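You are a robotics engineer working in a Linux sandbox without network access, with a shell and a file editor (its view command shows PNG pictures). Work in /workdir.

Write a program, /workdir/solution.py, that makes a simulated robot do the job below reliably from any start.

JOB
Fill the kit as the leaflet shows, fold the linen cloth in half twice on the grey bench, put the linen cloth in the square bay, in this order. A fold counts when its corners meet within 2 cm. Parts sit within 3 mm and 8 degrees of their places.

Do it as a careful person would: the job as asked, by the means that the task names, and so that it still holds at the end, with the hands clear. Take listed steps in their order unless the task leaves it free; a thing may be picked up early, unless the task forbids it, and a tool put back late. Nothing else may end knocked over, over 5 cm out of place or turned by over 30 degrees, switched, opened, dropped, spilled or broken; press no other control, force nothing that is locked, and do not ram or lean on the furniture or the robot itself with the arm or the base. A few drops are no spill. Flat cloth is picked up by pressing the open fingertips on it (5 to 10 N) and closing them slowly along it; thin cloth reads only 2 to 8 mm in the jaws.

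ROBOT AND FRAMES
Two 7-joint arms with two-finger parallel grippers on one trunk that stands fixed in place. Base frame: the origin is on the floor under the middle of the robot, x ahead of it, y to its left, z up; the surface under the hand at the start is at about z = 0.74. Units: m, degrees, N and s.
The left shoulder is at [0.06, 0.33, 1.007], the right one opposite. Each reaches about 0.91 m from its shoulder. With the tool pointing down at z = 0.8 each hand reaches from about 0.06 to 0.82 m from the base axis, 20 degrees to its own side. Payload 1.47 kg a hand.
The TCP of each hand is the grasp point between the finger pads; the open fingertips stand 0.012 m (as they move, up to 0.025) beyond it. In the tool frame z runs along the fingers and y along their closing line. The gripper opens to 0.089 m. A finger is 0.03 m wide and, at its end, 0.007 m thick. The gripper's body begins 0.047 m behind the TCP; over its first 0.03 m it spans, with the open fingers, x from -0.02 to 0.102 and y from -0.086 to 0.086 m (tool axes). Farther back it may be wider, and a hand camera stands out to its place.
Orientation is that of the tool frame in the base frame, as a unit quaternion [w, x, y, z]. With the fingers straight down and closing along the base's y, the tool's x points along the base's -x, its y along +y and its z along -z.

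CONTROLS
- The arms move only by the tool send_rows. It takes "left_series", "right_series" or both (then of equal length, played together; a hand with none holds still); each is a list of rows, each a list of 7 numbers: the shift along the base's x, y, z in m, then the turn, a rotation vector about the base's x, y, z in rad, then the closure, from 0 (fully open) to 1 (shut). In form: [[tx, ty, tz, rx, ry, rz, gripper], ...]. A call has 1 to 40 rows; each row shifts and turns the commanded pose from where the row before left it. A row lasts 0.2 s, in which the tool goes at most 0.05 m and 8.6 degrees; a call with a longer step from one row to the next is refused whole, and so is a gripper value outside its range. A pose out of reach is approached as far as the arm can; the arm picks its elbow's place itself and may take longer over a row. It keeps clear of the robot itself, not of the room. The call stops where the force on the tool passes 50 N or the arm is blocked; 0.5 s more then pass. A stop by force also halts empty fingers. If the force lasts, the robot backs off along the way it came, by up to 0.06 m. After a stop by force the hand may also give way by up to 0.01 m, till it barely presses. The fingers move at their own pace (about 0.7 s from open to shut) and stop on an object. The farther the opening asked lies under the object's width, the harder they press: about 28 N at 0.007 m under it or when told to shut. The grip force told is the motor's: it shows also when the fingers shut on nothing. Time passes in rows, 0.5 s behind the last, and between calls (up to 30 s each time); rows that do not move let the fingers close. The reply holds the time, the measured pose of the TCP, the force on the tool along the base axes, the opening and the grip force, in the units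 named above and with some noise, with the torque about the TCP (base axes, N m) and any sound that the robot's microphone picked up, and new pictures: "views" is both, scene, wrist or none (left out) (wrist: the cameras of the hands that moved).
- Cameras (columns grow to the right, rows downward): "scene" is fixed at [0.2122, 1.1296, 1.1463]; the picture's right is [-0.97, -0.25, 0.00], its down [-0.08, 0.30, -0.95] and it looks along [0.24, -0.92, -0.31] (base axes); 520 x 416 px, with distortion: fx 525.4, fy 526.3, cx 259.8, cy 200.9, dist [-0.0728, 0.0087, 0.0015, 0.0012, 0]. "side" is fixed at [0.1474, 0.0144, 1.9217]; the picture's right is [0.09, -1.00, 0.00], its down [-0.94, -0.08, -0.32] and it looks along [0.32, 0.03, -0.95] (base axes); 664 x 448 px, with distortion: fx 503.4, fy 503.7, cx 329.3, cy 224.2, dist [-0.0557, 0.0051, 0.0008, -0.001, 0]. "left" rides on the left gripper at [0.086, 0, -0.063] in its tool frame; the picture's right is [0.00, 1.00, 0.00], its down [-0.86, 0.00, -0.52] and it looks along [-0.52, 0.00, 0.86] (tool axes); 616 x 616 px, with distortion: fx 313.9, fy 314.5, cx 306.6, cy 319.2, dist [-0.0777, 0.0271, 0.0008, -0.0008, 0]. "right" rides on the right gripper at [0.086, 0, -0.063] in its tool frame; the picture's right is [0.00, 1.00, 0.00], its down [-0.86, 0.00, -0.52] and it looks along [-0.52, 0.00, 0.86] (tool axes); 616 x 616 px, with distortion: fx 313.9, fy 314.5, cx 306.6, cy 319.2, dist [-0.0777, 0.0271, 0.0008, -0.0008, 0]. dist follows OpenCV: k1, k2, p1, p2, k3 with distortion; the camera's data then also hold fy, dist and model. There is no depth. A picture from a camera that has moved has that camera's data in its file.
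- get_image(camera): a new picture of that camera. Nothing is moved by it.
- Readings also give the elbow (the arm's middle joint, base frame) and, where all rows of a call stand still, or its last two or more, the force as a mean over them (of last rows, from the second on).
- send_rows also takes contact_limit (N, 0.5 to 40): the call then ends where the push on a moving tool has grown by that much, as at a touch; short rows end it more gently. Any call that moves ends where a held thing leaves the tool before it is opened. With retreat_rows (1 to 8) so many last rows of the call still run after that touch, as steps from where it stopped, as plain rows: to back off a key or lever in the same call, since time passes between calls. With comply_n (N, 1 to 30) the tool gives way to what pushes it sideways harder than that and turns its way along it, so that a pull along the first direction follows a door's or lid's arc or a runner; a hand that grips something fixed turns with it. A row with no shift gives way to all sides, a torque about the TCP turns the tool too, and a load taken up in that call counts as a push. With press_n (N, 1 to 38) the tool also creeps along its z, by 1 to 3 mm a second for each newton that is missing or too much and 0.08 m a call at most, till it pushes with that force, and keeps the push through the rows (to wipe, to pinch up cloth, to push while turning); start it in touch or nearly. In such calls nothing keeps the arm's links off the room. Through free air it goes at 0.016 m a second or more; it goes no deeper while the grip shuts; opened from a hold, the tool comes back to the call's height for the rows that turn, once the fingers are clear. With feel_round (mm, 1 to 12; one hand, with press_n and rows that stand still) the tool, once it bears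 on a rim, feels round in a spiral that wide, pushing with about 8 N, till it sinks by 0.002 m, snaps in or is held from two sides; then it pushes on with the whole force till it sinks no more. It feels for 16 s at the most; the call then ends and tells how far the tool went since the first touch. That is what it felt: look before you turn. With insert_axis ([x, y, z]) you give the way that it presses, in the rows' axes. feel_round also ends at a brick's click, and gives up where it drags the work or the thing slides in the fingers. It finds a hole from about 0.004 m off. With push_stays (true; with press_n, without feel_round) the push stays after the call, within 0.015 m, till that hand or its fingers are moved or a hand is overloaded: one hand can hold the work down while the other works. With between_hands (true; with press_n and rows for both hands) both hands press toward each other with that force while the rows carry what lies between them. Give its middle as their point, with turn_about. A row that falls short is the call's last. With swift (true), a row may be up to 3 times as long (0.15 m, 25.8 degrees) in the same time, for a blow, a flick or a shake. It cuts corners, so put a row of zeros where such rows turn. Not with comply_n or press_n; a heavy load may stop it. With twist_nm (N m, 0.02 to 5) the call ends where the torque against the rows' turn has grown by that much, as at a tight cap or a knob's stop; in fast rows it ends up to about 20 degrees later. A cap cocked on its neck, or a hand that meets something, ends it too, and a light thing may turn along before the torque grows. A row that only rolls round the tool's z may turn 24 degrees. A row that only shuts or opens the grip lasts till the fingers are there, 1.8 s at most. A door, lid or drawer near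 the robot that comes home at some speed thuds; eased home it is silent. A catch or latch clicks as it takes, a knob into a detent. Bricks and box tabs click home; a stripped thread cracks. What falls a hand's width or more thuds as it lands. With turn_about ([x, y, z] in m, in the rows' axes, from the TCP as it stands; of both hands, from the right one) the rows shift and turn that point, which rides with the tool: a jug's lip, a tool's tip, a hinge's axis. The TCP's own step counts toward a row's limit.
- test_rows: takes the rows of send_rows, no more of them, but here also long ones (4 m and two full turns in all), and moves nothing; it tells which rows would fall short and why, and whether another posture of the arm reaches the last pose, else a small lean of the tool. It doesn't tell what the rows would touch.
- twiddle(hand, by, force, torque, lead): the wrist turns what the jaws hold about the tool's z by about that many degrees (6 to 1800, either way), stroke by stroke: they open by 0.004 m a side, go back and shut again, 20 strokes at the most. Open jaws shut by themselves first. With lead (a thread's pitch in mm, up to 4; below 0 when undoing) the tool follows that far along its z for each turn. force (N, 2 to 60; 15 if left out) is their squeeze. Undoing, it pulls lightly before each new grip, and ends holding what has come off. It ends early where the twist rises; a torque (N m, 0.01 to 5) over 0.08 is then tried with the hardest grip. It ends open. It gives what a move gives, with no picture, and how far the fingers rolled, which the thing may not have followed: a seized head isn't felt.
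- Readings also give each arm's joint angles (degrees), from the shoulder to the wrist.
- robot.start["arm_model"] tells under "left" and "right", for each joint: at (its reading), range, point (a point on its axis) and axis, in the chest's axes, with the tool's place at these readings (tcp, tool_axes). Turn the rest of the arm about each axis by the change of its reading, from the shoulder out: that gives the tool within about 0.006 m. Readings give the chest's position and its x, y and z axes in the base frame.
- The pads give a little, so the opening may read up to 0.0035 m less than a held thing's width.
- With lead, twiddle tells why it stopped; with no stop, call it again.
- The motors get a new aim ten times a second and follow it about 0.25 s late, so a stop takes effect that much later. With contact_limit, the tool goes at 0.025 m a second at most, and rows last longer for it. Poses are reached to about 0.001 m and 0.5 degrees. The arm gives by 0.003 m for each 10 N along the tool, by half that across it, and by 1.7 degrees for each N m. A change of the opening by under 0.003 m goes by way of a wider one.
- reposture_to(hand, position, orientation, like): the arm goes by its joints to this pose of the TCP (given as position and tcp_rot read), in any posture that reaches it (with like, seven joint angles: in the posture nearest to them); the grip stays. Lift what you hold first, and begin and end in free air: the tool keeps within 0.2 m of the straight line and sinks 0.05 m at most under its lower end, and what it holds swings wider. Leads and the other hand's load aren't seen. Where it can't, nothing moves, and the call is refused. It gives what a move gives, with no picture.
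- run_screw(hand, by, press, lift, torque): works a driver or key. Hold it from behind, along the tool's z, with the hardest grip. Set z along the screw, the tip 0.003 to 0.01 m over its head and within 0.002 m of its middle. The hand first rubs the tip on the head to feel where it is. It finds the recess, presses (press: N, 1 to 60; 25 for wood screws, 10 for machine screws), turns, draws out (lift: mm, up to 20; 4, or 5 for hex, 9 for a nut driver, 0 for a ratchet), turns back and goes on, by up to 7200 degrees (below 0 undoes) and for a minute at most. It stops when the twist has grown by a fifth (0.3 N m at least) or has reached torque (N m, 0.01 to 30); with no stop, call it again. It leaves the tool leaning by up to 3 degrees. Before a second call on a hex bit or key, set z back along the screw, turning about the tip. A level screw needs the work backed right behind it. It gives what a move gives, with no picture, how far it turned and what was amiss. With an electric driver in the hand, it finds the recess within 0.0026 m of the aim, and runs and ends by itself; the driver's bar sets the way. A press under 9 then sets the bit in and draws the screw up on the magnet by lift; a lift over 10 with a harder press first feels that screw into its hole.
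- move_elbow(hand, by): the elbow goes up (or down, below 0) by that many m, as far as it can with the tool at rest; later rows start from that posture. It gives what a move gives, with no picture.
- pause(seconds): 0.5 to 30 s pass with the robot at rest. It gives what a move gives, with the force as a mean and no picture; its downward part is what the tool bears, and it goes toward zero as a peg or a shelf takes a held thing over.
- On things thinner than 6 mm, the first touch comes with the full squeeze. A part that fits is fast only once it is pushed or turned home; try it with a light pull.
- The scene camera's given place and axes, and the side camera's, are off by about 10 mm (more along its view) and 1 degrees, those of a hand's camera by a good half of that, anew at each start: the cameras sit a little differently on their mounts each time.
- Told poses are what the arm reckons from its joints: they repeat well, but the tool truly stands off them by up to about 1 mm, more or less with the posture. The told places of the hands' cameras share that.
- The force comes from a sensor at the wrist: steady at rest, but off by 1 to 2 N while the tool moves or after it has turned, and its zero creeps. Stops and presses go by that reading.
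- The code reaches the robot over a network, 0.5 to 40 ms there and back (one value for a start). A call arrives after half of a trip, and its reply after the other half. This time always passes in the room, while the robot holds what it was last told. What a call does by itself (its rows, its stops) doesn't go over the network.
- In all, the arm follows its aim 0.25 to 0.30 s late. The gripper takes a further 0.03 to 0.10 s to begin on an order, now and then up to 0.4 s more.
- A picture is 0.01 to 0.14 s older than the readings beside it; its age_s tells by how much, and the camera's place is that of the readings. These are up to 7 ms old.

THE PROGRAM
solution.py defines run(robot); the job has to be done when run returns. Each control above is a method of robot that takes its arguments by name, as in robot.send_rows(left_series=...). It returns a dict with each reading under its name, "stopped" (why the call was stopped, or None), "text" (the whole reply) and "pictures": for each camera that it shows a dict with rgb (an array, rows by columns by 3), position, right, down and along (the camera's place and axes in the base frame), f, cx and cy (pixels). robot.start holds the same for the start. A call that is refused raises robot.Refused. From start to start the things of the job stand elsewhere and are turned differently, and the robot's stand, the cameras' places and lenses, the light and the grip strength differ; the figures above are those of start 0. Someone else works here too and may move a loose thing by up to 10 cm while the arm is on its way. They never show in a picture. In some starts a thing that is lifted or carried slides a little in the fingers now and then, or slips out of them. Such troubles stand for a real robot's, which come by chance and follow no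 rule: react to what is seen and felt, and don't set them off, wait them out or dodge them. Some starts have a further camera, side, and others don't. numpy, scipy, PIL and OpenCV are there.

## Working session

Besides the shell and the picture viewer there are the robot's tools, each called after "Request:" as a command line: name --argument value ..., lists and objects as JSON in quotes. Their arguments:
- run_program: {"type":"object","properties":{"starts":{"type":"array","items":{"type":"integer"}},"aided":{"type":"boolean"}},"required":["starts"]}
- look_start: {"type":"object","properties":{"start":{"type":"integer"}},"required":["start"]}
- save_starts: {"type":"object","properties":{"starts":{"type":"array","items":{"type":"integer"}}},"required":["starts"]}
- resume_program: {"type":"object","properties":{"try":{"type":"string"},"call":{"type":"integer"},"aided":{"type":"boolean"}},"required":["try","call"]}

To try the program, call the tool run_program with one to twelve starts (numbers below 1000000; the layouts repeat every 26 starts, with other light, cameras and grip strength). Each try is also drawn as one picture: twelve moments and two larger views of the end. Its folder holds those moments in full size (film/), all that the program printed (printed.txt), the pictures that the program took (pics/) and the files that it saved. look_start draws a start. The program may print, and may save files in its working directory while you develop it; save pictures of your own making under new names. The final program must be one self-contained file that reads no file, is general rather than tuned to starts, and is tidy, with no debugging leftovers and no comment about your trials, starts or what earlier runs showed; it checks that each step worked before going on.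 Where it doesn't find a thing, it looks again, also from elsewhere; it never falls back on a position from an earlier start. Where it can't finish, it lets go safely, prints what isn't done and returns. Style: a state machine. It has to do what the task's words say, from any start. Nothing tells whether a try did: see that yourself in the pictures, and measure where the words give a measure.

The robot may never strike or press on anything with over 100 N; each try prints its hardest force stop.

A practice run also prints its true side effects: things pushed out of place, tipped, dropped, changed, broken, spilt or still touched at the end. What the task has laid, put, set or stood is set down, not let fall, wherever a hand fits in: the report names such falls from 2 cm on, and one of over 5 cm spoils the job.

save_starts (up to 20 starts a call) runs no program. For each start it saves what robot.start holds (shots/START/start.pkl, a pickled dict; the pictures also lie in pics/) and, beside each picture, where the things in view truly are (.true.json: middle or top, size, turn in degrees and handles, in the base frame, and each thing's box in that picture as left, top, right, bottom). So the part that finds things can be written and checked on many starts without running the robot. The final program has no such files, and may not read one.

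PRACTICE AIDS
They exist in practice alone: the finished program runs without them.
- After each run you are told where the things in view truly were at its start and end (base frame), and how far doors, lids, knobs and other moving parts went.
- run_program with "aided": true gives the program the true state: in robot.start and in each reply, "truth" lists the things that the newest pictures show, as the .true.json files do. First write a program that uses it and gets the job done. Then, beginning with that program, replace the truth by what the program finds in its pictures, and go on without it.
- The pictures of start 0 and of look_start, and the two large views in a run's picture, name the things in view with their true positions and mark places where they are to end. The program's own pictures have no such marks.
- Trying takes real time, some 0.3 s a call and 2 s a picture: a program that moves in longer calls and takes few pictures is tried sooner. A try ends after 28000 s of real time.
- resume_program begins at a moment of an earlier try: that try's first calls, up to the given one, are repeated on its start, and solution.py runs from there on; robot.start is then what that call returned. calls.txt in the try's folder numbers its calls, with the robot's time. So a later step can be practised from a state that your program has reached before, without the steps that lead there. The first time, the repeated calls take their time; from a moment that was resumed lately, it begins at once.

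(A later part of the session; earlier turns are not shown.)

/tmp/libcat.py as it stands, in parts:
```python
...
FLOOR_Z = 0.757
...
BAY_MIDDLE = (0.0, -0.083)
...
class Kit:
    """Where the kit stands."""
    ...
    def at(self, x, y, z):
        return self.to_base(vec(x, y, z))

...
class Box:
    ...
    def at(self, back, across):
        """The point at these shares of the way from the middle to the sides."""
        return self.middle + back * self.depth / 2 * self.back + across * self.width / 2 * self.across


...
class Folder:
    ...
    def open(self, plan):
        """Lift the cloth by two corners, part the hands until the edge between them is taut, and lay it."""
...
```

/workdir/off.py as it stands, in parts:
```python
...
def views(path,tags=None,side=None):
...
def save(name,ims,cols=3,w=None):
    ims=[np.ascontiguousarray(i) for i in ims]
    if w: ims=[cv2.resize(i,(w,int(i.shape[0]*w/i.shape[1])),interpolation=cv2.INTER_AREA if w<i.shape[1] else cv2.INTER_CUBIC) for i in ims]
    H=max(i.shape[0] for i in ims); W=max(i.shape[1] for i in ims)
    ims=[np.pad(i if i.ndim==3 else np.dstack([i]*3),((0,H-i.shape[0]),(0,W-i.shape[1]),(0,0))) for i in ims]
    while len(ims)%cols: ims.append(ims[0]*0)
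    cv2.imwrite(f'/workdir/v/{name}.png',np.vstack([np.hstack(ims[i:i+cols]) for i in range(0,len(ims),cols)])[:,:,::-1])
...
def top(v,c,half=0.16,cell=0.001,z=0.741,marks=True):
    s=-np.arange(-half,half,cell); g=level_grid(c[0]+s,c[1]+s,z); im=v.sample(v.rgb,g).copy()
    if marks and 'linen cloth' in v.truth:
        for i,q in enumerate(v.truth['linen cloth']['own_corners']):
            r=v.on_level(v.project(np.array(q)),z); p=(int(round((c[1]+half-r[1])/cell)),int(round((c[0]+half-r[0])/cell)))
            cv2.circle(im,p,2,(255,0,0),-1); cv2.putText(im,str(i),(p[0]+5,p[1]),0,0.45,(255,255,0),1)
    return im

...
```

```bash
cd /workdir; cat dev/r16.py; cat dev/m0.py dev/m1.py; cat dev/devlib.py; cat rs; cat st; cat mk.sh; cat off.py | head -80
```

```text
def show(tag,R,z=0.741):
    peek(R); print(f'  {tag} {R.opening*1000:.1f} F{R.force[1]:.0f},{R.force[2]:.0f} t{R.rig.state["t"]:.1f}',stack(heading(-90),z))
def stow2(F,L=0.055,force=5.0,drop=0.0025,ops=(0.0525,0.042,0.0315,0.021,0.0105),back_by=0.0,repress=False,stepwise=True,high=0.038,shut=0.001,tmax=10,rows=3,ahead=0.008,side=0.0,endy=0.02,iron=0):
    hand,box=F.rig.right,F.box
    def pinning(point,back,opening,**o): return pad_way(point,slanted(hand,pin,back,min(tmax,np.degrees(drop/(opening+0.007)))),back,opening,**o)
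    pin=F.cloth.map.quadrangle(box)[2:].mean(0)+L*box.back+0.004*UP+side*heading(180)
    down=pinning(pin,box.back,L+ahead,step=0.005); F.reach_for(down,pin); hand.move(down); hand.move(Way(rows=8),press_n=force,**DOWN)
    pin[2]+=hand.position[2]-down.position[2]; show(f'pin {(pin[2]-BENCH_Z)*1000:.1f}',hand)
    ways=[pinning(pin+back_by*(i+1)/len(ops)*box.back,box.back,o,rows=rows) for i,o in enumerate(ops)]
    if stepwise:
        for w in ways: hand.move(w); show('',hand)
    else: hand.move(*ways,**(dict(press_n=force,**DOWN) if repress else {})); show('closed',hand)
    hand.move(Way(pinning(pin+back_by*box.back,box.back,0.004).position,closure=closure_for(shut),rows=1),Way(rows=2)); show('shut',hand)
    back,end=heading(F.kit.yaw-90),F.kit.at(0,BAY_MIDDLE[1]+endy,FLOOR_Z)
    hand.move(replace(pinning(pin+0.05*UP-0.04*box.back,box.back,0.006,step=0.005),closure=None)); show('up',hand)
    hand.move(*(replace(pinning(end+s*back+h*UP,back,0.006,step=0.008),closure=None) for s,h in ((0.12,high),*BAY_PATH[1:])),Way(rows=2)); show('in',hand,0.758)
    pin2=end+0.004*UP
    hand.move(pinning(pin2+0.006*UP,back,0.045,rows=8),pinning(pin2+0.018*UP,back,0.055,rows=3),pinning(pin2+0.08*UP,back,0.055,step=0.01)); show('free',hand,0.758)
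    F.view_of_bay()
@guarded
def run(robot):
    job,F,R=resume(robot); F.back=heading(-90); F.last_seen=F.kit.at(0,-0.35,BENCH_Z); F.look(); stow2(F,**ARG)
# cloth statistics
def mm(x): return np.round(np.asarray(x)*1000).astype(int).tolist()
def ms(x): return ','.join(map(str,mm(x)))
def spread(C): return norm(C[:,None]-C).max()
def pplan(p,kit):
    d=lambda s:','.join(map(str,s.attitude.tolist())); c=p.course
    return 'none' if c is None else f"c{p.cost:.1f} b{bearing(c.back):.0f} "+' '.join(d(a)+'>'+d(b) for a,b in zip(p.takes,p.carries))
def wrapm(cls,name,before=None,after=None):
    f=getattr(cls,name)
    def g(self,*a,**k):
        if before: before(self,*a,**k)
        r=f(self,*a,**k)
        if after: after(self,r,*a,**k)
        return r
    setattr(cls,name,g)
def has(): return 'linen cloth' in TRUTH
def peek(h): return View(h.rig.note(h.rig.robot.get_image(camera=h.side))['pictures'][h.side],h)
def stack(back,z=0.741):
    C=own(); D=C-C.mean(0); return f'S{spread(C)*1000:.0f} b {ms(D@back)} s {ms(D@np.cross(back,UP))} z {ms(C[:,2]-z)}'
def _looked(F,r):
    m=F.cloth.map; b=F.box; s=f'  a{m.area/CLOTH_SIDE**2:.2f} {b.depth*1000:.0f}x{b.width*1000:.0f} f{m.area/b.depth/b.width:.2f}'
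    if not has(): print(s); return
    C=own()
    if F.is_open():
        Q=m.quadrangle(b); Q=Q[[norm(Q-c).argmin() for c in C]]; sk=lambda C:(norm(C[0]-C[2])-norm(C[1]-C[3]))/2**.5*1000
        print(s,'skew %.0f true %.0f'%(sk(Q),sk(C)),'err',ms(norm(Q-C)))
    elif 0.38<m.area/CLOTH_SIDE**2<0.6 and b.depth<0.17:
        o=np.argsort(C@b.across); P=[sorted(o[:2]),sorted(o[2:])]
        print(s,'STRIP',' '.join(f'{i}{j} al {mm((C[i]-C[j])@b.across)} bk {mm((C[i]-C[j])@b.back)}' for i,j in P),'z',ms(C[:,2]-0.741))
    elif spread(C)<0.08: print(s,'PACKET',stack(b.back))
    else: print(s)
wrapm(Folder,'look',after=_looked)
def _draw(F,p,first=0,**k):
    if not first: print(f'   c{p.cost:.1f} b{bearing(p.course.back):.0f} jaw',' '.join(f'{q.hand.opening*1000:.1f}' for q in p.pinches))
wrapm(Folder,'lift',before=_draw)
def _drw(F,p,*a):
    if TAG[0]=='open_cloth': print('   span',mm(0.235-norm(p.carries[1].shift)),'jaw',' '.join(f'{q.hand.opening*1000:.1f}' for q in p.pinches))
wrapm(Folder,'draw',before=_drw)
def _bit(F,r,edge,inward): print(f'   bite {F.rig.right.opening*1000:.1f} at',ms(F.kit.from_base(edge)[:2]),f'dir {bearing(inward):.0f} len',mm(norm(np.subtract(*F.strip()))))
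wrapm(Folder,'bite',after=_bit)
def _ch(F,*hands):
    if not all(holds_cloth(h) for h in hands): print('   jaw',' '.join(f'{h.opening*1000:.1f}' for h in hands),f'z{hands[0].position[2]:.2f}')
wrapm(Folder,'check_held',before=_ch)
def _po(F,p,pinches):
    if has(): C=own(); print('   try',' '.join(f'c{norm(C-q.point).argmin()}:{norm(C-q.point).min()*1000:.0f}' for q in pinches),'' if p.course else 'none')
wrapm(Folder,'plan_opening',after=_po)
def _st(F,r,packet):
    b=packet.box(heading(F.kit.yaw)); P=F.kit.from_base(packet.outline)[:,:2]-BAY_MIDDLE
    s=f'  bay {r} {b.depth*1000:.0f}x{b.width*1000:.0f} f{packet.area/b.depth/b.width:.2f} {ms(P.min(0))} {ms(P.max(0))}'
    if has(): s+=f" FINAL {stack(heading(-45),FLOOR_Z)} at {ms((F.kit.from_base(own().mean(0))[:2]-BAY_MIDDLE))}"
    print(s)
wrapm(Folder,'is_stowed',after=_st)
QUIET=('next_part','put_part','find_cloth','sight_left','sight_right','check_bay')
def spy(job):
    for st in State:
        n=st.name.lower()
        if hasattr(job,n):
            def wrapf(f,n):
                def g():
                    TAG[0]=n+(' '+job.part.name if job.part else '')
                    if n not in QUIET: print(round(job.rig.state['t']),TAG[0])
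                    return f()
                return g
            setattr(job,n,wrapf(getattr(job,n),n))
def main(robot,prepare=None):
    np.set_printoptions(precision=1)
    job=Job(robot); job.rig.note(robot.start)
    if prepare: prepare(job)
    spy(job)
    try: job.run(); print('END',round(job.rig.state['t']))
    except Exception:
        import traceback; print(traceback.format_exc()[-900:])
    finally: dump()
def cloth_only(job,most=14):
    def sr():
        job.rig.left.travel(parked(job.rig.left,None)); kit=job.sight(job.rig.right); sc=Scene(job.rig,kit)
        print('CAL',repr((kit.middle.round(5).tolist(),round(float(kit.yaw),3),job.rig.right.mount_error.round(5).tolist(),job.rig.right.colour_cast.round(3).tolist())))
        for p in LEAFLET: sc.placements[p]=standing(p,kit.at(*p.pocket,SEAT_Z))
        job.folder=Folder(job.rig,sc); return State.FIND_CLOTH
    job.sight_right=sr; job.check_kit=lambda: State.END
    RULES[State.FIND_CLOTH]=(most,RULES[State.FIND_CLOTH][1])
_mv=Hand.move
def mv(h,*w,**k):
    r=_mv(h,*w,**k)
    if TAG[0]=='stow_cloth' and (len(w)>2 or 'press_n' in k): peek(h); print(f'   {h.opening*1000:.1f} z{(h.position[2]-0.765)*1000:.1f} F{h.force[2]:.0f}',stack(heading(-90),0.741 if h.position[1]<JOB[0].folder.kit.middle[1]-0.2 else 0.758))
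    return r
Hand.move=mv; JOB=[]
def prep(job):
    JOB.append(job); cloth_only(job,8)
    sr=job.sight_right
    def sr2():
        s=sr(); TAG[0]='empty'; job.folder.view_of_bay(); return s
    job.sight_right=sr2
    def cb():
        if job.folds==2: job.folder.view_of_bay()
        return State.END
    job.check_bay=cb; job.give_up=lambda: State.END
    for s,n in ((State.FOLD_ONCE,1),(State.FOLD_TWICE,2),(State.STOW_CLOTH,1),(State.OPEN_CLOTH,3),(State.DRAPE_CLOTH,1)): RULES[s]=(n,RULES[s][1])
    for n in ('open_cloth','drape_cloth'):
        def w(f): return lambda: State.END if job.visits[State.FOLD_ONCE,None] else f()
        setattr(job,n,w(getattr(job,n)))
def run(robot): main(robot,prep)
# ---- development helpers ----
import pickle, time
np.set_printoptions(precision=4, suppress=True, linewidth=200)
TRUTH = {}
_note = Rig.note
def _note2(self, reply):
    for t in reply.get('truth') or []: TRUTH[t['name']] = t
    o = [l for l in reply['text'].split('\n') if not l.startswith(('left_', 'right_', 'chest', 't:', 'taken')) and 'joints allow' not in l and 'as much as was asked' not in l and 'stops so far' not in l and 'it sank and' not in l]
    if o: print('  !', reply.get('t'), o)
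    return _note(self, reply)
Rig.note = _note2
LOG = []
_vinit = View.__init__
def _vinit2(self, picture, hand):
    _vinit(self, picture, hand)
    st = hand.rig.state
    if getattr(hand.rig, 'logging', True):
        pic = {k: v for k, v in picture.items() if k != 'rgb'}
        pic['png'] = cv2.imencode('.png', self.rgb)[1]
        LOG.append(dict(pic=pic, side=hand.side, tag=TAG[0], err=hand.mount_error.copy(), truth={t['name']: t for t in st.get('truth') or []},
                        state={k: v for k, v in st.items() if k not in ('pictures', 'truth', 'text')}))
View.__init__ = _vinit2
TAG = ['']
def dump():
    pickle.dump(LOG, open('log.pkl', 'wb'))
def devrig(robot):
    rig = Rig(robot); rig.note(robot.start); return rig
def tr(name): return np.array(TRUTH[name]['centre'])
def own(tag=None, rig=None):
    c = TRUTH['linen cloth']
    if tag: print(tag, c['own_corners'], c['lies_open'], c['top_z'])
    return np.array(c['own_corners'])
def joints(h): print('  J', h.side, h.rig.state['t'], h.reading('joint angles'), 'elbow', h.reading('elbow'), 'err', np.round(h.measured()[0] - h.position, 4))
import builtins
_lines=[]
def print(*a,**k):
    import io; b=io.StringIO(); builtins.print(*a,file=b,**k); _lines.append(b.getvalue())
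    open('dev.txt','w').write(''.join(_lines))
#!/bin/bash
# rs run script [python line] : build for a resume
cd /workdir; grep CAL runs/$1/dev.txt | sed 's/CAL /CAL=/' > /tmp/cal.py; echo "$3" >> /tmp/cal.py; ./mk.sh dev/m0.py dev/r0.py dev/r1.py /tmp/cal.py $2 >/dev/null
#!/bin/bash
# st runprefix : dev.txt of all starts of a run, repeats dropped
cd /workdir; for r in $(ls -d runs/$1* | sort -t t -k3 -n); do echo "== ${r#runs/}"; grep -v -e ^CAL $r/dev.txt | sed "s/, 'hardest press[^']*'//; /^  ! [0-9.]* \['hardest/d; s/ out of reach, approached as far as the arm can//" | awk '{k=$0; gsub(/[0-9.]/,"",k); if (k ~ /ecover|ECOVER|!/ && ++n[k]>2) next; print}' | cut -c1-${W:-170} | ${G:-cat}; done; date
#!/bin/bash
cd /workdir; cat src/*.py dev/devlib.py "$@" > solution.py; python3 -m py_compile solution.py && date
# offline helpers: load library and logged views
import pickle,glob,cv2,numpy as np,types,sys
src=''.join(open(f).read() for f in sorted(glob.glob('/workdir/src/*.py')))
open('/tmp/libcat.py','w').write(src)
sys.path.insert(0,'/tmp'); sys.dont_write_bytecode=True
from libcat import *
np.set_printoptions(precision=4,suppress=True,linewidth=200)
class FakeRig(Rig):
    def __init__(s,state):
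        s.state=state; s.left,s.right=Hand(s,'left'),Hand(s,'right')
def views(path,tags=None,side=None):
    if not path.endswith('.pkl'): path=f'/workdir/runs/{path}/log.pkl'
    out=[]
    for l in pickle.load(open(path,'rb')):
        if tags and l['tag'] not in tags: continue
        if side and l['side']!=side: continue
        rig=FakeRig(l['state']); h=getattr(rig,l['side']); h.mount_error=l['err']
        pic=dict(l['pic']); pic['rgb']=cv2.imdecode(pic['png'],1)
        v=View(pic,h); v.truth=l['truth']; v.tag=l['tag']; v.rig=rig; out.append(v)
    return out
def save(name,ims,cols=3,w=None):
    ims=[np.ascontiguousarray(i) for i in ims]
    if w: ims=[cv2.resize(i,(w,int(i.shape[0]*w/i.shape[1])),interpolation=cv2.INTER_AREA if w<i.shape[1] else cv2.INTER_CUBIC) for i in ims]
    H=max(i.shape[0] for i in ims); W=max(i.shape[1] for i in ims)
    ims=[np.pad(i if i.ndim==3 else np.dstack([i]*3),((0,H-i.shape[0]),(0,W-i.shape[1]),(0,0))) for i in ims]
    while len(ims)%cols: ims.append(ims[0]*0)
    cv2.imwrite(f'/workdir/v/{name}.png',np.vstack([np.hstack(ims[i:i+cols]) for i in range(0,len(ims),cols)])[:,:,::-1])
import os
def calibrated(run,tags=None):
    """left views of a survey run with calibration applied"""
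    f=f'/workdir/runs/{run}/cal.pkl'
    V=views(run,side='left')
    if os.path.exists(f): mid,yaw,err=pickle.load(open(f,'rb')); kit=Kit(mid,yaw)
    else:
        W=[v for v in V if v.tag in('over','lkit')]; K=np.array(W[1].truth['class kit']['centre'])
        kit,err=calibrate(W,K+[0,0.09,0]); pickle.dump((kit.middle,kit.yaw,err),open(f,'wb'))
    T={}
    for v in V: v.calibrate(err); T.update(v.truth)
    cast=colour_cast([v for v in V if v.tag=='lkit'],kit)
    for v in V: v.hand.colour_cast=cast
    return [v for v in V if not tags or v.tag in tags],kit,T

def draw(v,pls,scale=1,im=None):
    if im is None: im=cv2.resize(v.rgb,None,fx=scale,fy=scale,interpolation=cv2.INTER_CUBIC)
    for p in pls:
        if p is None: continue
        pts,_,sh=outline(p.part.shape,p.middle,p.axis,v)
        for q in v.project(pts[sh]): cv2.circle(im,tuple(((q+0.5)*scale-0.5).round().astype(int)),1 if scale>1 else 0,(0,255,0),-1)
    return im

def logged(run):
    """views of a Job run with calibration and cast as the program had them, and the kit"""
    V=views(run); K=None
    W=[v for v in V if v.tag.startswith('find_kit') and v.hand.side=='left']
    f=f'/workdir/runs/{run}/cal.pkl'
    if os.path.exists(f): mid,yaw,err=pickle.load(open(f,'rb')); kit=Kit(mid,yaw)
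    else:
        kit,err=calibrate(W[-5:],np.array(W[-1].truth['class kit']['centre'])+[0,0.09,0]); pickle.dump((kit.middle,kit.yaw,err),open(f,'wb'))
    for v in W: v.calibrate(err)
    cast=colour_cast(W[-5:],kit); T={}
    for v in V:
        if v.hand.side=='left': v.hand.colour_cast=cast
        T.update(v.truth); v.all=dict(T)
    return V,kit
def P(n): return [q for q in LEAFLET if q.name.startswith(n)][0]
def closeup(v,pl,half=0.06,size=480,dots=True):
    c=v.project(pl.middle); r=half*v.focal[0]/((pl.middle-v.place)@v.axes[:,2]); k=size/(2*r)
    M=np.array([[k,0,size/2-k*c[0]],[0,k,size/2-k*c[1]]]); im=cv2.warpAffine(v.rgb,M,(size,size),flags=cv2.INTER_CUBIC)
    if dots:
        pts,out,sh=outline(pl.part.shape,pl.middle,pl.axis,v)
        f=edge_fit(pl.part,*(v.sample(v.tones,pts+w*out) for w in(-1.5,1.5)))
        for q,ff in zip(v.project(pts[sh]),f[sh]): cv2.circle(im,tuple((M@[*q,1]).round().astype(int)),2,(int(255*(1-ff)),int(255*ff),0),-1)
    return im

def top(v,c,half=0.16,cell=0.001,z=0.741,marks=True):
    s=-np.arange(-half,half,cell); g=level_grid(c[0]+s,c[1]+s,z); im=v.sample(v.rgb,g).copy()
    if marks and 'linen cloth' in v.truth:
        for i,q in enumerate(v.truth['linen cloth']['own_corners']):
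            r=v.on_level(v.project(np.array(q)),z); p=(int(round((c[1]+half-r[1])/cell)),int(round((c[0]+half-r[0])/cell)))
            cv2.circle(im,p,2,(255,0,0),-1); cv2.putText(im,str(i),(p[0]+5,p[1]),0,0.45,(255,255,0),1)
```

```bash
cd /workdir; cat src/a_base.py src/b_motion.py
```

```text
"""Fill the class kit, fold the linen cloth twice and lay it in the square bay.

The job runs as a state machine (class Job, at the end).  Everything is found
with the two hand cameras, which are first calibrated on the kit's pockets.
Lengths are in metres and angles in degrees unless a name says otherwise.
"""
import itertools
from collections import Counter
from contextlib import suppress
from dataclasses import dataclass, replace
from enum import Enum, auto
from functools import cached_property, lru_cache

import cv2
import numpy as np
from scipy import ndimage
from scipy.optimize import least_squares
from scipy.spatial.transform import Rotation


class Trouble(Exception):
    """A step did not work; the state machine decides what follows."""


# --------------------------------------------------------------------------
# Geometry
# --------------------------------------------------------------------------

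UP = np.array([0.0, 0.0, 1.0])
TOOL_DOWN = np.diag([-1.0, 1.0, -1.0])


def vec(*parts):
    return np.hstack(parts).astype(float)


def norm(v):
    return np.linalg.norm(v, axis=-1)


def unit(v):
    v = np.asarray(v, float)
    return v / np.maximum(norm(v), 1e-12)[..., None]


def wrap(angle):
    return (angle + 180.0) % 360.0 - 180.0


def bearing(v):
    return np.degrees(np.arctan2(v[..., 1], v[..., 0]))


def heading(angle):
    return np.array([np.cos(np.radians(angle)), np.sin(np.radians(angle)), 0.0])


def angle_between(a, b):
    return np.degrees(np.arccos(np.clip(unit(a) @ unit(b), -1.0, 1.0)))


def turn(axis, angle):
    return from_rotvec(unit(axis) * np.radians(angle))


def from_rotvec(v):
    return cv2.Rodrigues(np.asarray(v, float))[0]


def to_rotvec(matrix):
    return Rotation.from_matrix(matrix).as_rotvec()


def swing(a, b):
    """Rotation vector of the least turn that takes direction a to direction b."""
    return unit(np.cross(a, b)) * np.radians(angle_between(a, b))


def tool_frame(yaw, lean=0.0):
    """Fingers down with the camera toward -heading(yaw); lean tips them under the camera."""
    return turn(UP, yaw) @ turn([0, 1, 0], lean) @ TOOL_DOWN


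def yaw_and_swing(frame):
    tip = swing(-UP, frame[:, 2])
    return bearing(-(from_rotvec(-tip) @ frame)[:, 0]), tip


# --------------------------------------------------------------------------
# Arms
# --------------------------------------------------------------------------

FULL_OPENING = 0.0887
TIP_BEYOND_TCP = 0.025
WRIST_BEHIND_TCP = 0.247
WRIST_OFFSET = 0.076
WRIST_RANGE = (0.165, 0.640)
UPPER_ARM, FOREARM = 0.298, 0.351
ROW_SHIFT = 0.04
ROW_TURN = 8.0
ROWS_PER_CALL = 40


def closure_for(opening):
    return float(np.clip(1.0 - opening / FULL_OPENING, 0.0, 1.0))


def tip_beyond(opening):
    """The fingers swing: the wider they stand, the less they reach beyond the TCP."""
    return TIP_BEYOND_TCP - 9.3 * (opening / 2 - 0.007) ** 2


def gripper_boxes(opening):
    """The gripper as boxes in the tool frame, each as its low and its high corner."""
    half, tip = opening / 2, tip_beyond(opening)
    finger = [((-0.0155, half, tip - 0.010), (0.0155, half + 0.0075, tip)),
              ((-0.0160, half, tip - 0.050), (0.0160, half + 0.0135, tip - 0.010)),
              ((-0.0160, half, tip - 0.058), (0.0160, half + 0.0300, tip - 0.044)),
              ((-0.0160, half, tip - 0.100), (0.0160, half + 0.0500, tip - 0.056))]
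    mirrored = [((low[0], -high[1], low[2]), (high[0], -low[1], high[2])) for low, high in finger]
    body = [((-0.024, -0.052, -0.080), (0.024, 0.052, -0.046)),
            ((-0.057, -0.052, -0.250), (0.060, 0.052, -0.078)),
            ((0.060, -0.026, -0.120), (0.106, 0.026, -0.060))]
    return np.array(finger + mirrored + body)


def gripper_points(position, frame, opening):
    boxes = gripper_boxes(opening)
    shares = np.array(list(itertools.product((0, 0.25, 0.5, 0.75, 1), (0, 0.5, 1), (0, 0.5, 1))))
    return position + (boxes[:, :1] + shares * (boxes[:, 1:] - boxes[:, :1])).reshape(-1, 3) @ frame.T


class Chain:
    """An arm's joints, from the model that the robot tells at the start."""

    def __init__(self, model, chest):
        self.rest = vec(model["at"])
        self.points = np.array(model["point"]) + vec(chest)
        self.axes = unit(model["axis"])
        self.limits = np.array(model["range"]).T
        self.tcp, self.frame = vec(model["tcp"]) + vec(chest), np.array(model["tool_axes"]).T

    def pose(self, angles):
        """Place and frame of the tool, and point and axis of each joint."""
        frame, shift, points, axes = np.eye(3), np.zeros(3), [], []
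        for point, axis, angle in zip(self.points, self.axes, angles - self.rest):
            points.append(frame @ point + shift)
            axes.append(frame @ axis)
            frame = frame @ turn(axis, angle)
            shift = points[-1] - frame @ point
        return frame @ self.tcp + shift, frame @ self.frame, np.array(points), np.array(axes)

    def solve(self, position, frame, angles, free=np.ones(7)):
        """Joint angles for a pose, found from the given ones; None if there are none."""
        for _ in range(60):
            at, turned, points, axes = self.pose(angles)
            error = vec(position - at, 0.3 * to_rotvec(frame @ turned.T))
            if norm(error) < 1e-3:
                return angles
            jacobian = np.vstack([np.cross(axes, at - points).T, 0.3 * axes.T]) * free
            step = jacobian.T @ np.linalg.solve(jacobian @ jacobian.T + 1e-4 * np.eye(6), error)
            angles = np.clip(angles + np.degrees(step) * min(1.0, 0.3 / (abs(step).max() + 1e-9)), *self.limits)
        return None

    def elbow(self, angles):
        return self.pose(angles)[2][2]


@dataclass
class Way:
    """A waypoint; what is left out stays as it is."""
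    position: np.ndarray = None
    frame: np.ndarray = None
    closure: float = None
    step: float = ROW_SHIFT
    rows: int = 1


class Hand:
    """One arm with its gripper and camera; keeps track of the commanded pose."""

    def __init__(self, rig, side):
        self.rig, self.side = rig, side
        model = rig.state["arm_model"][side]
        self.chain = Chain(model, rig.state["chest position"])
        self.shoulder = self.chain.points[0]
        self.mirror = np.sign(self.chain.axes[0, 2])
        self.closure = closure_for(self.opening)
        self.mount_error, self.colour_cast = np.zeros(6), np.zeros(2)
        self.resync()

    def reading(self, name):
        return np.array(self.rig.state[f"{self.side}_{name}"], float)

    @property
    def opening(self):
        return float(self.reading("opening"))

    @property
    def force(self):
        return self.reading("contact_force")

    def measured(self):
        w, x, y, z = self.reading("tcp_rot")
        return self.reading("position"), Rotation.from_quat([x, y, z, w]).as_matrix()

    def resync(self):
        self.position, self.frame = self.measured()

    def azimuth(self, position, frame):
        return bearing(position - WRIST_BEHIND_TCP * frame[:, 2] - self.shoulder)

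    def roll(self, position, frame):
        """How far a pose turns the last joint from the middle of its range."""
        return wrap(yaw_and_swing(frame)[0] - self.azimuth(position, frame) - 180.0)

    def reach_margin(self, position, frame):
        """Distance by which a pose lies inside the arm's range."""
        along = frame[:, 2]
        arm = position - WRIST_BEHIND_TCP * along - self.shoulder
        ahead = arm @ along
        span = np.hypot(ahead, norm(arm - ahead * along) - WRIST_OFFSET)
        return min(span - WRIST_RANGE[0], WRIST_RANGE[1] - span)

    def skeleton(self, position, frame):
        """Points along the middle of the links from the elbow to the gripper, with the elbow high."""
        along = frame[:, 2]
        knuckle = position - WRIST_BEHIND_TCP * along
        wrist = knuckle + WRIST_OFFSET * unit(np.cross(along, np.cross(along, knuckle - self.shoulder)))
        span, outward = norm(wrist - self.shoulder), unit(wrist - self.shoulder)
        ahead = min((UPPER_ARM ** 2 - FOREARM ** 2 + span ** 2) / (2 * span), UPPER_ARM)
        elbow = self.shoulder + ahead * outward + np.sqrt(UPPER_ARM ** 2 - ahead ** 2) * unit(UP - outward[2] * outward)
        return np.vstack([np.linspace(elbow, wrist, 9), np.linspace(knuckle, position - 0.11 * along, 4)])

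    def can_take(self, position, frame, margin=0.0):
        return self.reach_margin(position, frame) > margin and abs(self.roll(position, frame)) < 160.0

    def within_reach(self, way, margin=0.02):
        """The waypoint, drawn in or out as far as the arm's range asks."""
        outward = heading(bearing(way.position - self.shoulder))
        for shift in sorted(np.arange(-0.3, 0.2, 0.01), key=abs):
            if self.reach_margin(way.position + shift * outward, way.frame) > margin:
                return replace(way, position=way.position + shift * outward)
        raise Trouble("a pose was out of reach")

    def legs(self, ways):
        """Start and end of each leg, with yaws unwound so that the last joint stays in range."""
        yaw, tip = yaw_and_swing(self.frame)
        middle = self.azimuth(self.position, self.frame) - 180.0
        guess = middle - self.mirror * self.reading("joint angles")[6]
        here = vec(self.position, guess + wrap(yaw - guess), tip, self.closure)
        frame, legs = self.frame, []
        for way in ways:
            there = here.copy()
            if way.position is not None:
                there[:3] = way.position
            if way.frame is not None:
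                frame = way.frame
                yaw, there[4:7] = yaw_and_swing(frame)
                middle += wrap(self.azimuth(there[:3], frame) - 180.0 - middle)
                there[3] = middle + wrap(yaw - middle)
            if way.closure is not None:
                there[7] = way.closure
            turned = abs(there[3] - here[3]) + np.degrees(norm(there[4:7] - here[4:7]))
            count = max(way.rows, norm(there[:3] - here[:3]) / way.step, turned / ROW_TURN)
            legs.append((here, there, int(np.ceil(count - 1e-6))))
            here = there
        return legs

    def rows(self, legs):
        """Rows for send_rows, each with the commanded pose it leads to."""
        position, frame, rows = self.position, self.frame, []
        for here, there, count in legs:
            for share in np.arange(1, count + 1) / count:
                at = here + (there - here) * share
                new_frame = from_rotvec(at[4:7]) @ tool_frame(at[3])
                row = vec(at[:3] - position, to_rotvec(new_frame @ frame.T), np.clip(at[7], 0.0, 1.0))
                position, frame = at[:3], new_frame
                rows.append((row.tolist(), position, frame))
        return rows

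    def move(self, *ways, **options):
        return self.rig.play({self: self.rows(self.legs(ways))}, **options)

    def easy_posture(self, position, frame):
        """Joint angles for a pose, with the elbow high and not outside the shoulder."""
        def awkwardness(angles):
            elbow = self.chain.elbow(angles) - self.shoulder
            return 4.0 * max(0.0, -self.mirror * elbow[1]) + abs(angles[2]) / 1000.0

        azimuth, roll = self.azimuth(position, frame), self.roll(position, frame)
        postures = []
        for twist in (0.0, -20.0, 20.0, -40.0, 40.0):
            guess = vec(self.mirror * azimuth - twist, 0, twist, 90, 0, 80, -self.mirror * roll)
            postures.append(self.chain.solve(position, frame, guess, free=vec(1, 1, 0, 1, 1, 1, 1)))
        return min((angles for angles in postures if angles is not None), key=awkwardness, default=None)

    def travel(self, way):
        """A long move through free air that ends in an easy posture."""
        angles = self.easy_posture(way.position, way.frame)
        if angles is None:
            raise Trouble("a pose was out of reach")
        x, y, z, w = Rotation.from_matrix(way.frame).as_quat()
        try:
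            reply = self.rig.note(self.rig.robot.reposture_to(
                hand=self.side, position=way.position.tolist(), orientation=[w, x, y, z], like=angles.tolist()))
        except self.rig.robot.Refused as refusal:
            raise Trouble(f"move refused: {refusal}") from None
        self.resync()
        if reply["stopped"]:
            raise Trouble(reply["stopped"])

    def feasible(self, *ways):
        rows = [row for row, _, _ in self.rows(self.legs(ways))][:ROWS_PER_CALL]
        reply = self.rig.robot.test_rows(**{f"{self.side}_series": rows})
        return "would fall short" not in reply["text"]

    def look(self):
        self.rig.wait(0.5)
        reply = self.rig.note(self.rig.robot.get_image(camera=self.side))
        return View(reply["pictures"][self.side], self)


class Rig:
    """The robot with its latest readings."""

    def __init__(self, robot):
        self.robot = robot
        self.state = dict(robot.start)
        self.left, self.right = Hand(self, "left"), Hand(self, "right")

    def note(self, reply):
        self.state.update(reply)
        return reply

    def wait(self, seconds):
        self.note(self.robot.pause(seconds=seconds))

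    def together(self, ways, **options):
        """Move the hands so that each passes its waypoints at the same moments as the other."""
        legs = {hand: hand.legs(own) for hand, own in ways.items()}
        counts = np.max([[leg[2] for leg in own] for own in legs.values()], 0)
        return self.play({hand: hand.rows([(*leg[:2], count) for leg, count in zip(own, counts)])
                          for hand, own in legs.items()}, **options)

    def play(self, plans, **options):
        """Send the rows.  True where a touch that was asked for ended the move."""
        for first in range(0, len(next(iter(plans.values()))), ROWS_PER_CALL):
            part = {hand: rows[first:first + ROWS_PER_CALL] for hand, rows in plans.items()}
            series = {f"{hand.side}_series": [row[0] for row in rows] for hand, rows in part.items()}
            try:
                reply = self.note(self.robot.send_rows(views="none", **series, **options))
            except self.robot.Refused as refusal:
                raise Trouble(f"move refused: {refusal}") from None
            short = "out of reach" in reply["text"]
            for hand, rows in part.items():
                row, hand.position, hand.frame = rows[-1]
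                hand.closure = row[6]
                if reply["stopped"] or short or "press_n" in options:
                    hand.resync()
            if reply["stopped"] and ("as much as was asked" in reply["stopped"] or "feel_round" in options):
                return True
            if reply["stopped"] or short:
                raise Trouble(reply["stopped"] or "a pose was out of reach")
        return False
```

```bash
cd /workdir; cat src/c_camera.py; cat dev/r0.py dev/r1.py; cat py; cat maps.py; sed -n 1,75p src/d_kit.py
```

```text
# --------------------------------------------------------------------------
# Cameras
# --------------------------------------------------------------------------

CAMERA_PLACE = np.array([0.086, 0.0, -0.063])
CAMERA_SLANT = 31.0


def viewpoint(target, distance, yaw, slant=0.0, raised=0.0):
    """Waypoint from which the hand camera sees target slant degrees off the vertical, and raised over its axis."""
    frame = tool_frame(yaw, CAMERA_SLANT - slant - raised)
    sight = turn(UP, yaw) @ turn([0, 1, 0], -slant) @ -UP
    return Way(target - distance * sight - frame @ CAMERA_PLACE, frame)


class View:
    """A picture from a hand camera, placed with that hand's calibration."""

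    def __init__(self, picture, hand):
        self.rgb = np.ascontiguousarray(picture["rgb"][:, :, :3])
        self.hand = hand
        self.tool_position, self.tool_frame = hand.measured()
        self.opening = hand.opening
        self.told_place = vec(picture["position"])
        axes = np.array([picture["right"], picture["down"], picture["along"]], float).T
        self.told_axes = Rotation.from_matrix(axes).as_matrix()
        self.focal = vec(picture["f"], picture.get("fy", picture["f"]))
        self.centre = vec(picture["cx"], picture["cy"])
        self.distortion = vec(picture.get("dist", np.zeros(5)))
        self.calibrate(hand.mount_error)

    def calibrate(self, error):
        self.place = self.told_place + self.told_axes @ error[:3]
        self.axes = self.told_axes @ from_rotvec(error[3:6])

    def project(self, points):
        local = (np.asarray(points) - self.place) @ self.axes
        depth = np.maximum(local[..., 2], 1e-3)
        x, y = np.clip(local[..., 0] / depth, -3, 3), np.clip(local[..., 1] / depth, -3, 3)
        k1, k2, p1, p2, k3 = self.distortion
        square = np.minimum(x * x + y * y, 2.5)
        radial = 1 + square * (k1 + square * (k2 + square * k3))
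        bent = np.stack([x * radial + 2 * p1 * x * y + p2 * (square + 2 * x * x),
                         y * radial + p1 * (square + 2 * y * y) + 2 * p2 * x * y], -1)
        return bent * self.focal + self.centre

    def rays(self, pixels):
        pixels = np.asarray(pixels, float)
        matrix = np.array([[self.focal[0], 0, self.centre[0]], [0, self.focal[1], self.centre[1]], [0, 0, 1]])
        flat = cv2.undistortPoints(pixels.reshape(-1, 1, 2), matrix, self.distortion).reshape(-1, 2)
        local = np.column_stack([flat, np.ones(len(flat))])
        return unit(local @ self.axes.T).reshape(*pixels.shape[:-1], 3)

    def on_level(self, pixels, z):
        rays = self.rays(pixels)
        return self.place + rays * ((z - self.place[2]) / np.minimum(rays[..., 2], -1e-3))[..., None]

    @cached_property
    def clear(self):
        """1 where the picture shows the room, 0 on its border and on the hand's own gripper."""
        mask = np.zeros(self.rgb.shape[:2], np.float32)
        mask[4:-4, 4:-4] = 1.0
        for box in gripper_boxes(self.opening)[:-2]:
            corners = np.array(list(itertools.product(*(box + [[-0.001], [0.001]]).T)))
            corners[:, 2] = np.maximum(corners[:, 2], -0.07)
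            pixels = self.project(self.tool_position + corners @ self.tool_frame.T)
            cv2.fillConvexPoly(mask, cv2.convexHull(pixels.astype(np.int32)), 0.0)
        return mask

    @cached_property
    def smooth(self):
        return blur(self.rgb.astype(np.float32), 0.7)

    @cached_property
    def tones(self):
        """The picture in tones(), less the colour cast and its general brightness."""
        picture = tones(self.smooth)
        level = np.percentile(picture[::4, ::4, 0][self.clear[::4, ::4] > 0], 65)
        return picture - np.float32([level, *self.hand.colour_cast])

    def sample(self, image, points):
        return sample(image, self.project(points))


def tones(rgb):
    """Brightness and two colour axes, in which a colour cast is a mere offset."""
    red, green, blue = np.moveaxis(np.log(np.asarray(rgb, np.float32) + 12.0), -1, 0)
    return np.stack([(red + green + blue) / 3.0, 2.0 * (red - green), 2.0 * (blue - green)], -1)


def ramp(values, zero_at, one_at):
    return np.clip((values - zero_at) / (one_at - zero_at), 0.0, 1.0)


def blur(image, sigma):
    return cv2.GaussianBlur(image, (0, 0), sigma)


def sample(image, pixels):
    """Bilinear values at (column, row) places; zero outside the image."""
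    flat = np.asarray(pixels, np.float32).reshape(-1, 2)
    padded = np.zeros((-(-len(flat) // 1024), 1024, 2), np.float32)
    padded.reshape(-1, 2)[:len(flat)] = flat
    values = cv2.remap(image, padded, None, cv2.INTER_LINEAR)
    return values.reshape(-1, *image.shape[2:])[:len(flat)].reshape(np.shape(pixels)[:-1] + image.shape[2:])


def resume(robot):
    np.set_printoptions(precision=1)
    job=Job(robot); rig=job.rig; rig.note(robot.start)
    kit=Kit(np.array(CAL[0]),CAL[1]); rig.right.mount_error=np.array(CAL[2]); rig.right.colour_cast=np.array(CAL[3])
    sc=Scene(rig,kit)
    for p in LEAFLET: sc.placements[p]=standing(p,kit.at(*p.pocket,SEAT_Z))
    job.folder=Folder(rig,sc); return job,job.folder,rig.right
def guarded(f):
    def g(robot):
        try: f(robot)
        except Exception:
            import traceback; print(traceback.format_exc()[-700:])
        finally: dump()
    return g
def peek(h): return View(h.rig.note(h.rig.robot.get_image(camera=h.side))['pictures'][h.side],h)
def tbox():
    C=own(); m=np.array(TRUTH['linen cloth']['centre']); u=unit((C[2]+C[3]-C[0]-C[1])*(1,1,0)); b=np.cross(UP,u); b*=np.sign(b@(C.mean(0)-m))
    return Box(vec((C.mean(0)-0.065*b)[:2],BENCH_Z),b,0.14,0.28)
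def ends(tag,box,h):
    peek(h); C=own()-box.middle; print(f'  {tag} {h.opening*1000:.1f}',mm(C@box.across),'depth',mm(C@box.back),'top',mm(TRUTH['linen cloth']['top_z']-0.74))
def hang(tag,box,h):
    h.rig.wait(0.8); peek(h); C=own()-(h.position+nip_offset(h.frame)); print(f'  {tag} {h.opening*1000:.1f} len',mm(np.sqrt(np.maximum(norm(C)**2-0.065**2,0))),'z',mm(-C[:,2]),'depth',mm(C@box.back),'side',mm(C@box.across))
DOWN=dict(insert_axis=[0.0,0.0,-1.0])
def tips(M,fr,h,o): return Way(M+h*UP-nip_offset(fr)+(TIP_BEYOND_TCP-tip_beyond(o))*fr[:,2],fr,closure_for(o),step=0.015)
def gather(R,box,strokes,snap=0.03,force=9.0,shift=0.0,log=False,op=0.088,hold=0.0):
    fr=min([tool_frame(bearing(box.back)+s) for s in (0,180)],key=lambda f:abs(R.roll(box.middle,f))); M=box.middle+shift*box.back
    R.move(Way(vec(R.position[:2],max(R.position[2],0.85))),Way(M+0.1*UP,fr,closure_for(op)),tips(M,fr,0.006,op))
    for o in strokes:
        R.move(Way(rows=8),Way(closure=closure_for(o),rows=int((op-o)/0.003)),Way(rows=2),press_n=force,**DOWN)
        if log: ends('gathered',box,R)
        R.move(Way(R.position+0.012*UP,rows=2),Way(R.position+0.012*UP,closure=closure_for(op),rows=4),tips(M,fr,0.006,op))
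    R.move(Way(rows=8),Way(closure=closure_for(snap),rows=int((op-snap)/0.003)),Way(rows=2),press_n=force,**DOWN)
    if log: ends('gathered',box,R)
    R.move(Way(closure=closure_for(hold)),Way(rows=3),press_n=force,**DOWN); ends('shut',box,R)
    R.move(Way(R.position+0.08*UP,step=0.015),Way(R.position+0.15*UP,step=0.02)); hang('hang',box,R)
def nways(R,end,back,path,ridge=None,step=0.015):
    ways=[]
    for d,h,t in path:
        fr=min([tool_frame(bearing(back)+s) for s in (90,-90)],key=lambda f:norm(to_rotvec(f@R.frame.T))) if ridge is None else tool_frame(ridge)
        f=turn(np.cross(back,UP),t)@fr; ways.append(Way(end+d*back+h*UP-nip_offset(f),f,step=step))
    return ways
def rel(tag,h,back,shot=True):
    if shot: peek(h)
    C=own(); D=C-C.mean(0); print(f'  {tag} {h.opening*1000:.1f} S{spread(C)*1000:.0f} back',mm(D@back),'side',mm(D@np.cross(back,UP)),'z',mm(C[:,2]-0.741),'top',mm(TRUTH['linen cloth']['top_z']-0.74),TRUTH['linen cloth']['lies_open'])
def laydown(F,R,L,tilt=35,low=0.012,endx=0.0):
    back=heading(F.kit.yaw-90); end=F.kit.at(endx,-0.30,BENCH_Z); run=0.21
    w=nways(R,end,back,[(run+0.02,L+0.07,tilt),(run,L+0.02,tilt),(run*.75,L*.8,tilt),(run*.5,L*.57,tilt),(run*.25,L*.33,tilt),(0,low,tilt)])
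    R.move(w[0],Way(rows=4),*w[1:]); rel('down',R,back)
    p=w[-1].position-0.07*w[-1].frame[:,2]
    R.move(Way(closure=closure_for(0.035),rows=6),Way(rows=2),Way(p,step=0.008),Way(p+0.05*UP))
    R.move(R.within_reach(viewpoint(end+0.04*back,0.22,-180,10,12))); R.move(Way(closure=0.0),Way(rows=2)); rel('free',R,back); F.back=back
    return ClothMap.of_bench(peek(R),F.kit)
def ostow(F,R,m,inset=0.03,op=0.04,high=0.06,force=8,tilt=25):
    box=m.box(F.back); C=own().mean(0); s=np.sign((C-box.middle)@box.across); O=box.at(-1,-s); back=unit(box.at(1,s)-O); N=O+inset*back
    print('  box',mm([box.depth,box.width]))
    fr=min([tool_frame(bearing(back)+a) for a in (90,-90)],key=lambda f:abs(R.roll(N,f)))
    R.move(Way(N+0.1*UP,fr,closure_for(op)),tips(N,fr,0.016,op))
    R.move(Way(rows=10),Way(closure=closure_for(HOLD_OPENING),rows=int(op/0.003)),Way(rows=3),press_n=force,**DOWN); rel('held',R,F.back)
    k=F.kit; to=k.at(*BAY_MIDDLE,FLOOR_Z); bk=unit(heading(k.yaw-90)+np.sign(back[0])*heading(k.yaw)); end=to-(0.099-inset-0.012)*bk
    R.move(Way(R.position+0.04*UP-0.02*back,step=0.01),Way(R.position+0.2*UP,step=0.02),Way(rows=3)); rel('hang',R,F.back)
    w=nways(R,end,bk,[(0.2,0.22,0),(0.2,0.17,10),(0.15,0.13,tilt),(0.09,0.08,tilt),(0.04,0.04,tilt),(0,0.012,tilt)])
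    R.move(w[0],Way(rows=4),*w[1:]); rel('down',R,F.back)
    p=w[-1].position-0.06*w[-1].frame[:,2]
    R.move(Way(closure=closure_for(0.03),rows=6),Way(rows=2),Way(p,step=0.008),Way(p+0.05*UP))
    R.move(R.within_reach(viewpoint(to,0.22,-180,10,12))); R.move(Way(closure=0.0),Way(rows=2)); rel('bay',R,F.back)
#!/bin/bash
cd /workdir; PYTHONPATH=$PYTHONPATH:/workdir python3 "$@"
from off import *
# maps.py cols size run:look,look ...
def looks(V):
    idx=[i for i,v in enumerate(V) if v.tag.startswith('find_cloth')]
    return [V[idx[k]:idx[k]+3] for k in range(0,len(idx)-2,3)]
if __name__=='__main__':
    ims=[]
    for a in sys.argv[3:]:
        r,ks=a.split(':'); V,kit=loadrun(r.replace('_','_start')); L=looks(V)
        for k in (map(int,ks.split(',')) if ks else range(len(L))):
            try: cl=Cloth(L[k],kit); ims.append(drawmap(cl,L[k][1],0.2,0.4/int(sys.argv[2]),f'{r}:{k}',0.3))
            except Exception as e: print(a,k,e)
    save('a',ims,int(sys.argv[1]))
# --------------------------------------------------------------------------
# The kit, its parts and the bench around it
# --------------------------------------------------------------------------
# Places are in the kit's frame: origin under its middle, x away from the robot.

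BENCH_Z = 0.740
BOARD_Z = 0.752
FLOOR_Z = 0.757
SEAT_Z = 0.760
RAIL_Z = 0.760
RIM_Z = 0.772
BENCH_FRONT = -0.167
BENCH_END = -0.652
LEAFLET_X = (0.186, 0.339)
LEAFLET_Y = (-0.112, 0.308)
LEAFLET_TOP = 1.017
BOARD_X = (-0.147, 0.383)
BOARD_Y = (-0.197, 0.393)
KIT_X, KIT_Y = (-0.118, 0.118), (-0.178, 0.178)
BAY_X, BAY_Y = (-0.087, 0.087), (-0.170, 0.004)
BAY_MIDDLE = (0.0, -0.083)
RAIL_X = (-0.065, 0.065)
WOOD = (215, 185, 135)
WOOD_HUE = (0.24, -0.48)
OWN, PALE, EITHER = range(3)


@dataclass(frozen=True)
class Shape:
    """A turned part, in mm from its foot."""
    bands: tuple  # lower height and radius, upper height and radius, finish
    discs: tuple  # height, radius and finish of circles that show from above
    spot: float  # height of the middle of its coloured bulk
    holds: tuple  # where to grip: height on the part, and how far behind the fingertips; the best first
    pocket_mm: float

    @property
    def height(self):
        return self.bands[-1][2] / 1000.0

    @property
    def radius(self):
        return max(band[3] for band in self.bands) / 1000.0


JAR = Shape(((0, 16, 19, 16, PALE), (19, 17, 29, 17, OWN)), ((29, 17, OWN),), 25, ((24, 7), (26, 5)), 17.5)
MOULD = Shape(((0, 22, 22, 22, OWN),), ((22, 22, OWN), (22, 15, OWN)), 18, ((20, 3.5),), 22.5)
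BEAKER = Shape(((0, 16.5, 40, 17.3, OWN),), ((40, 17.3, OWN), (40, 14.3, OWN)), 26, ((30, 11), (32, 7), (26, 5)), 17.5)
TINT = Shape(((0, 11.3, 40, 11.3, EITHER), (45, 8, 55, 8, PALE), (55, 5, 70, 2.8, OWN)), (), 32, ((31, 11), (34, 6)), 12)
GLOSS = Shape(((0, 12, 43, 12, OWN), (43, 8.8, 78, 8.8, PALE)), ((78, 8.8, PALE),), 24, ((34, 11), (37, 6)), 12.5)
RESIN = Shape(((0, 13.8, 52, 13.8, OWN), (57, 10, 70, 10, OWN), (70, 6.5, 94, 2, OWN)), (), 36, ((41, 11), (45, 6)), 14.5)


@dataclass(frozen=True)
class Part:
    name: str
    shape: Shape
    hue: object  # two colour axes as in tones(), or "black" or "white"
    row: int
    column: int
    mark: tuple  # colour of its pocket's floor

    @property
    def pocket(self):
        return 0.081 - 0.054 * self.row, 0.1445 - 0.054 * self.column

    @property
    def pocket_radius(self):
        return self.shape.pocket_mm / 1000.0

    @property
    def sunk(self):
        """The part as much as shows of it in its pocket."""
        lowest = (1000.0 * (RIM_Z - SEAT_Z), *self.shape.bands[0][1:])
        return replace(self, shape=replace(self.shape, bands=(lowest, *self.shape.bands[1:])))
```

```bash
cd /workdir; cat > /tmp/bay.py <<'E'
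from off import *
ims=[]
for s in (3,7,10,11,12,19,21,23):
    V=views(f'105_start{s}',('empty','check_bay'))
    if len(V)<2: continue
    c=eval([l for l in open(f'runs/105_start{s}/dev.txt') if l.startswith('CAL')][0][4:])
    kit=Kit(np.array(c[0]),c[1])
    for v in V[-1:]:
        v.hand.colour_cast=np.array(c[3])
        ims.append(top(v,kit.at(*BAY_MIDDLE,FLOOR_Z),0.125,0.0007,0.762))
save('a',ims,4)
E
./py /tmp/bay.py
```

```text
(no output)
```

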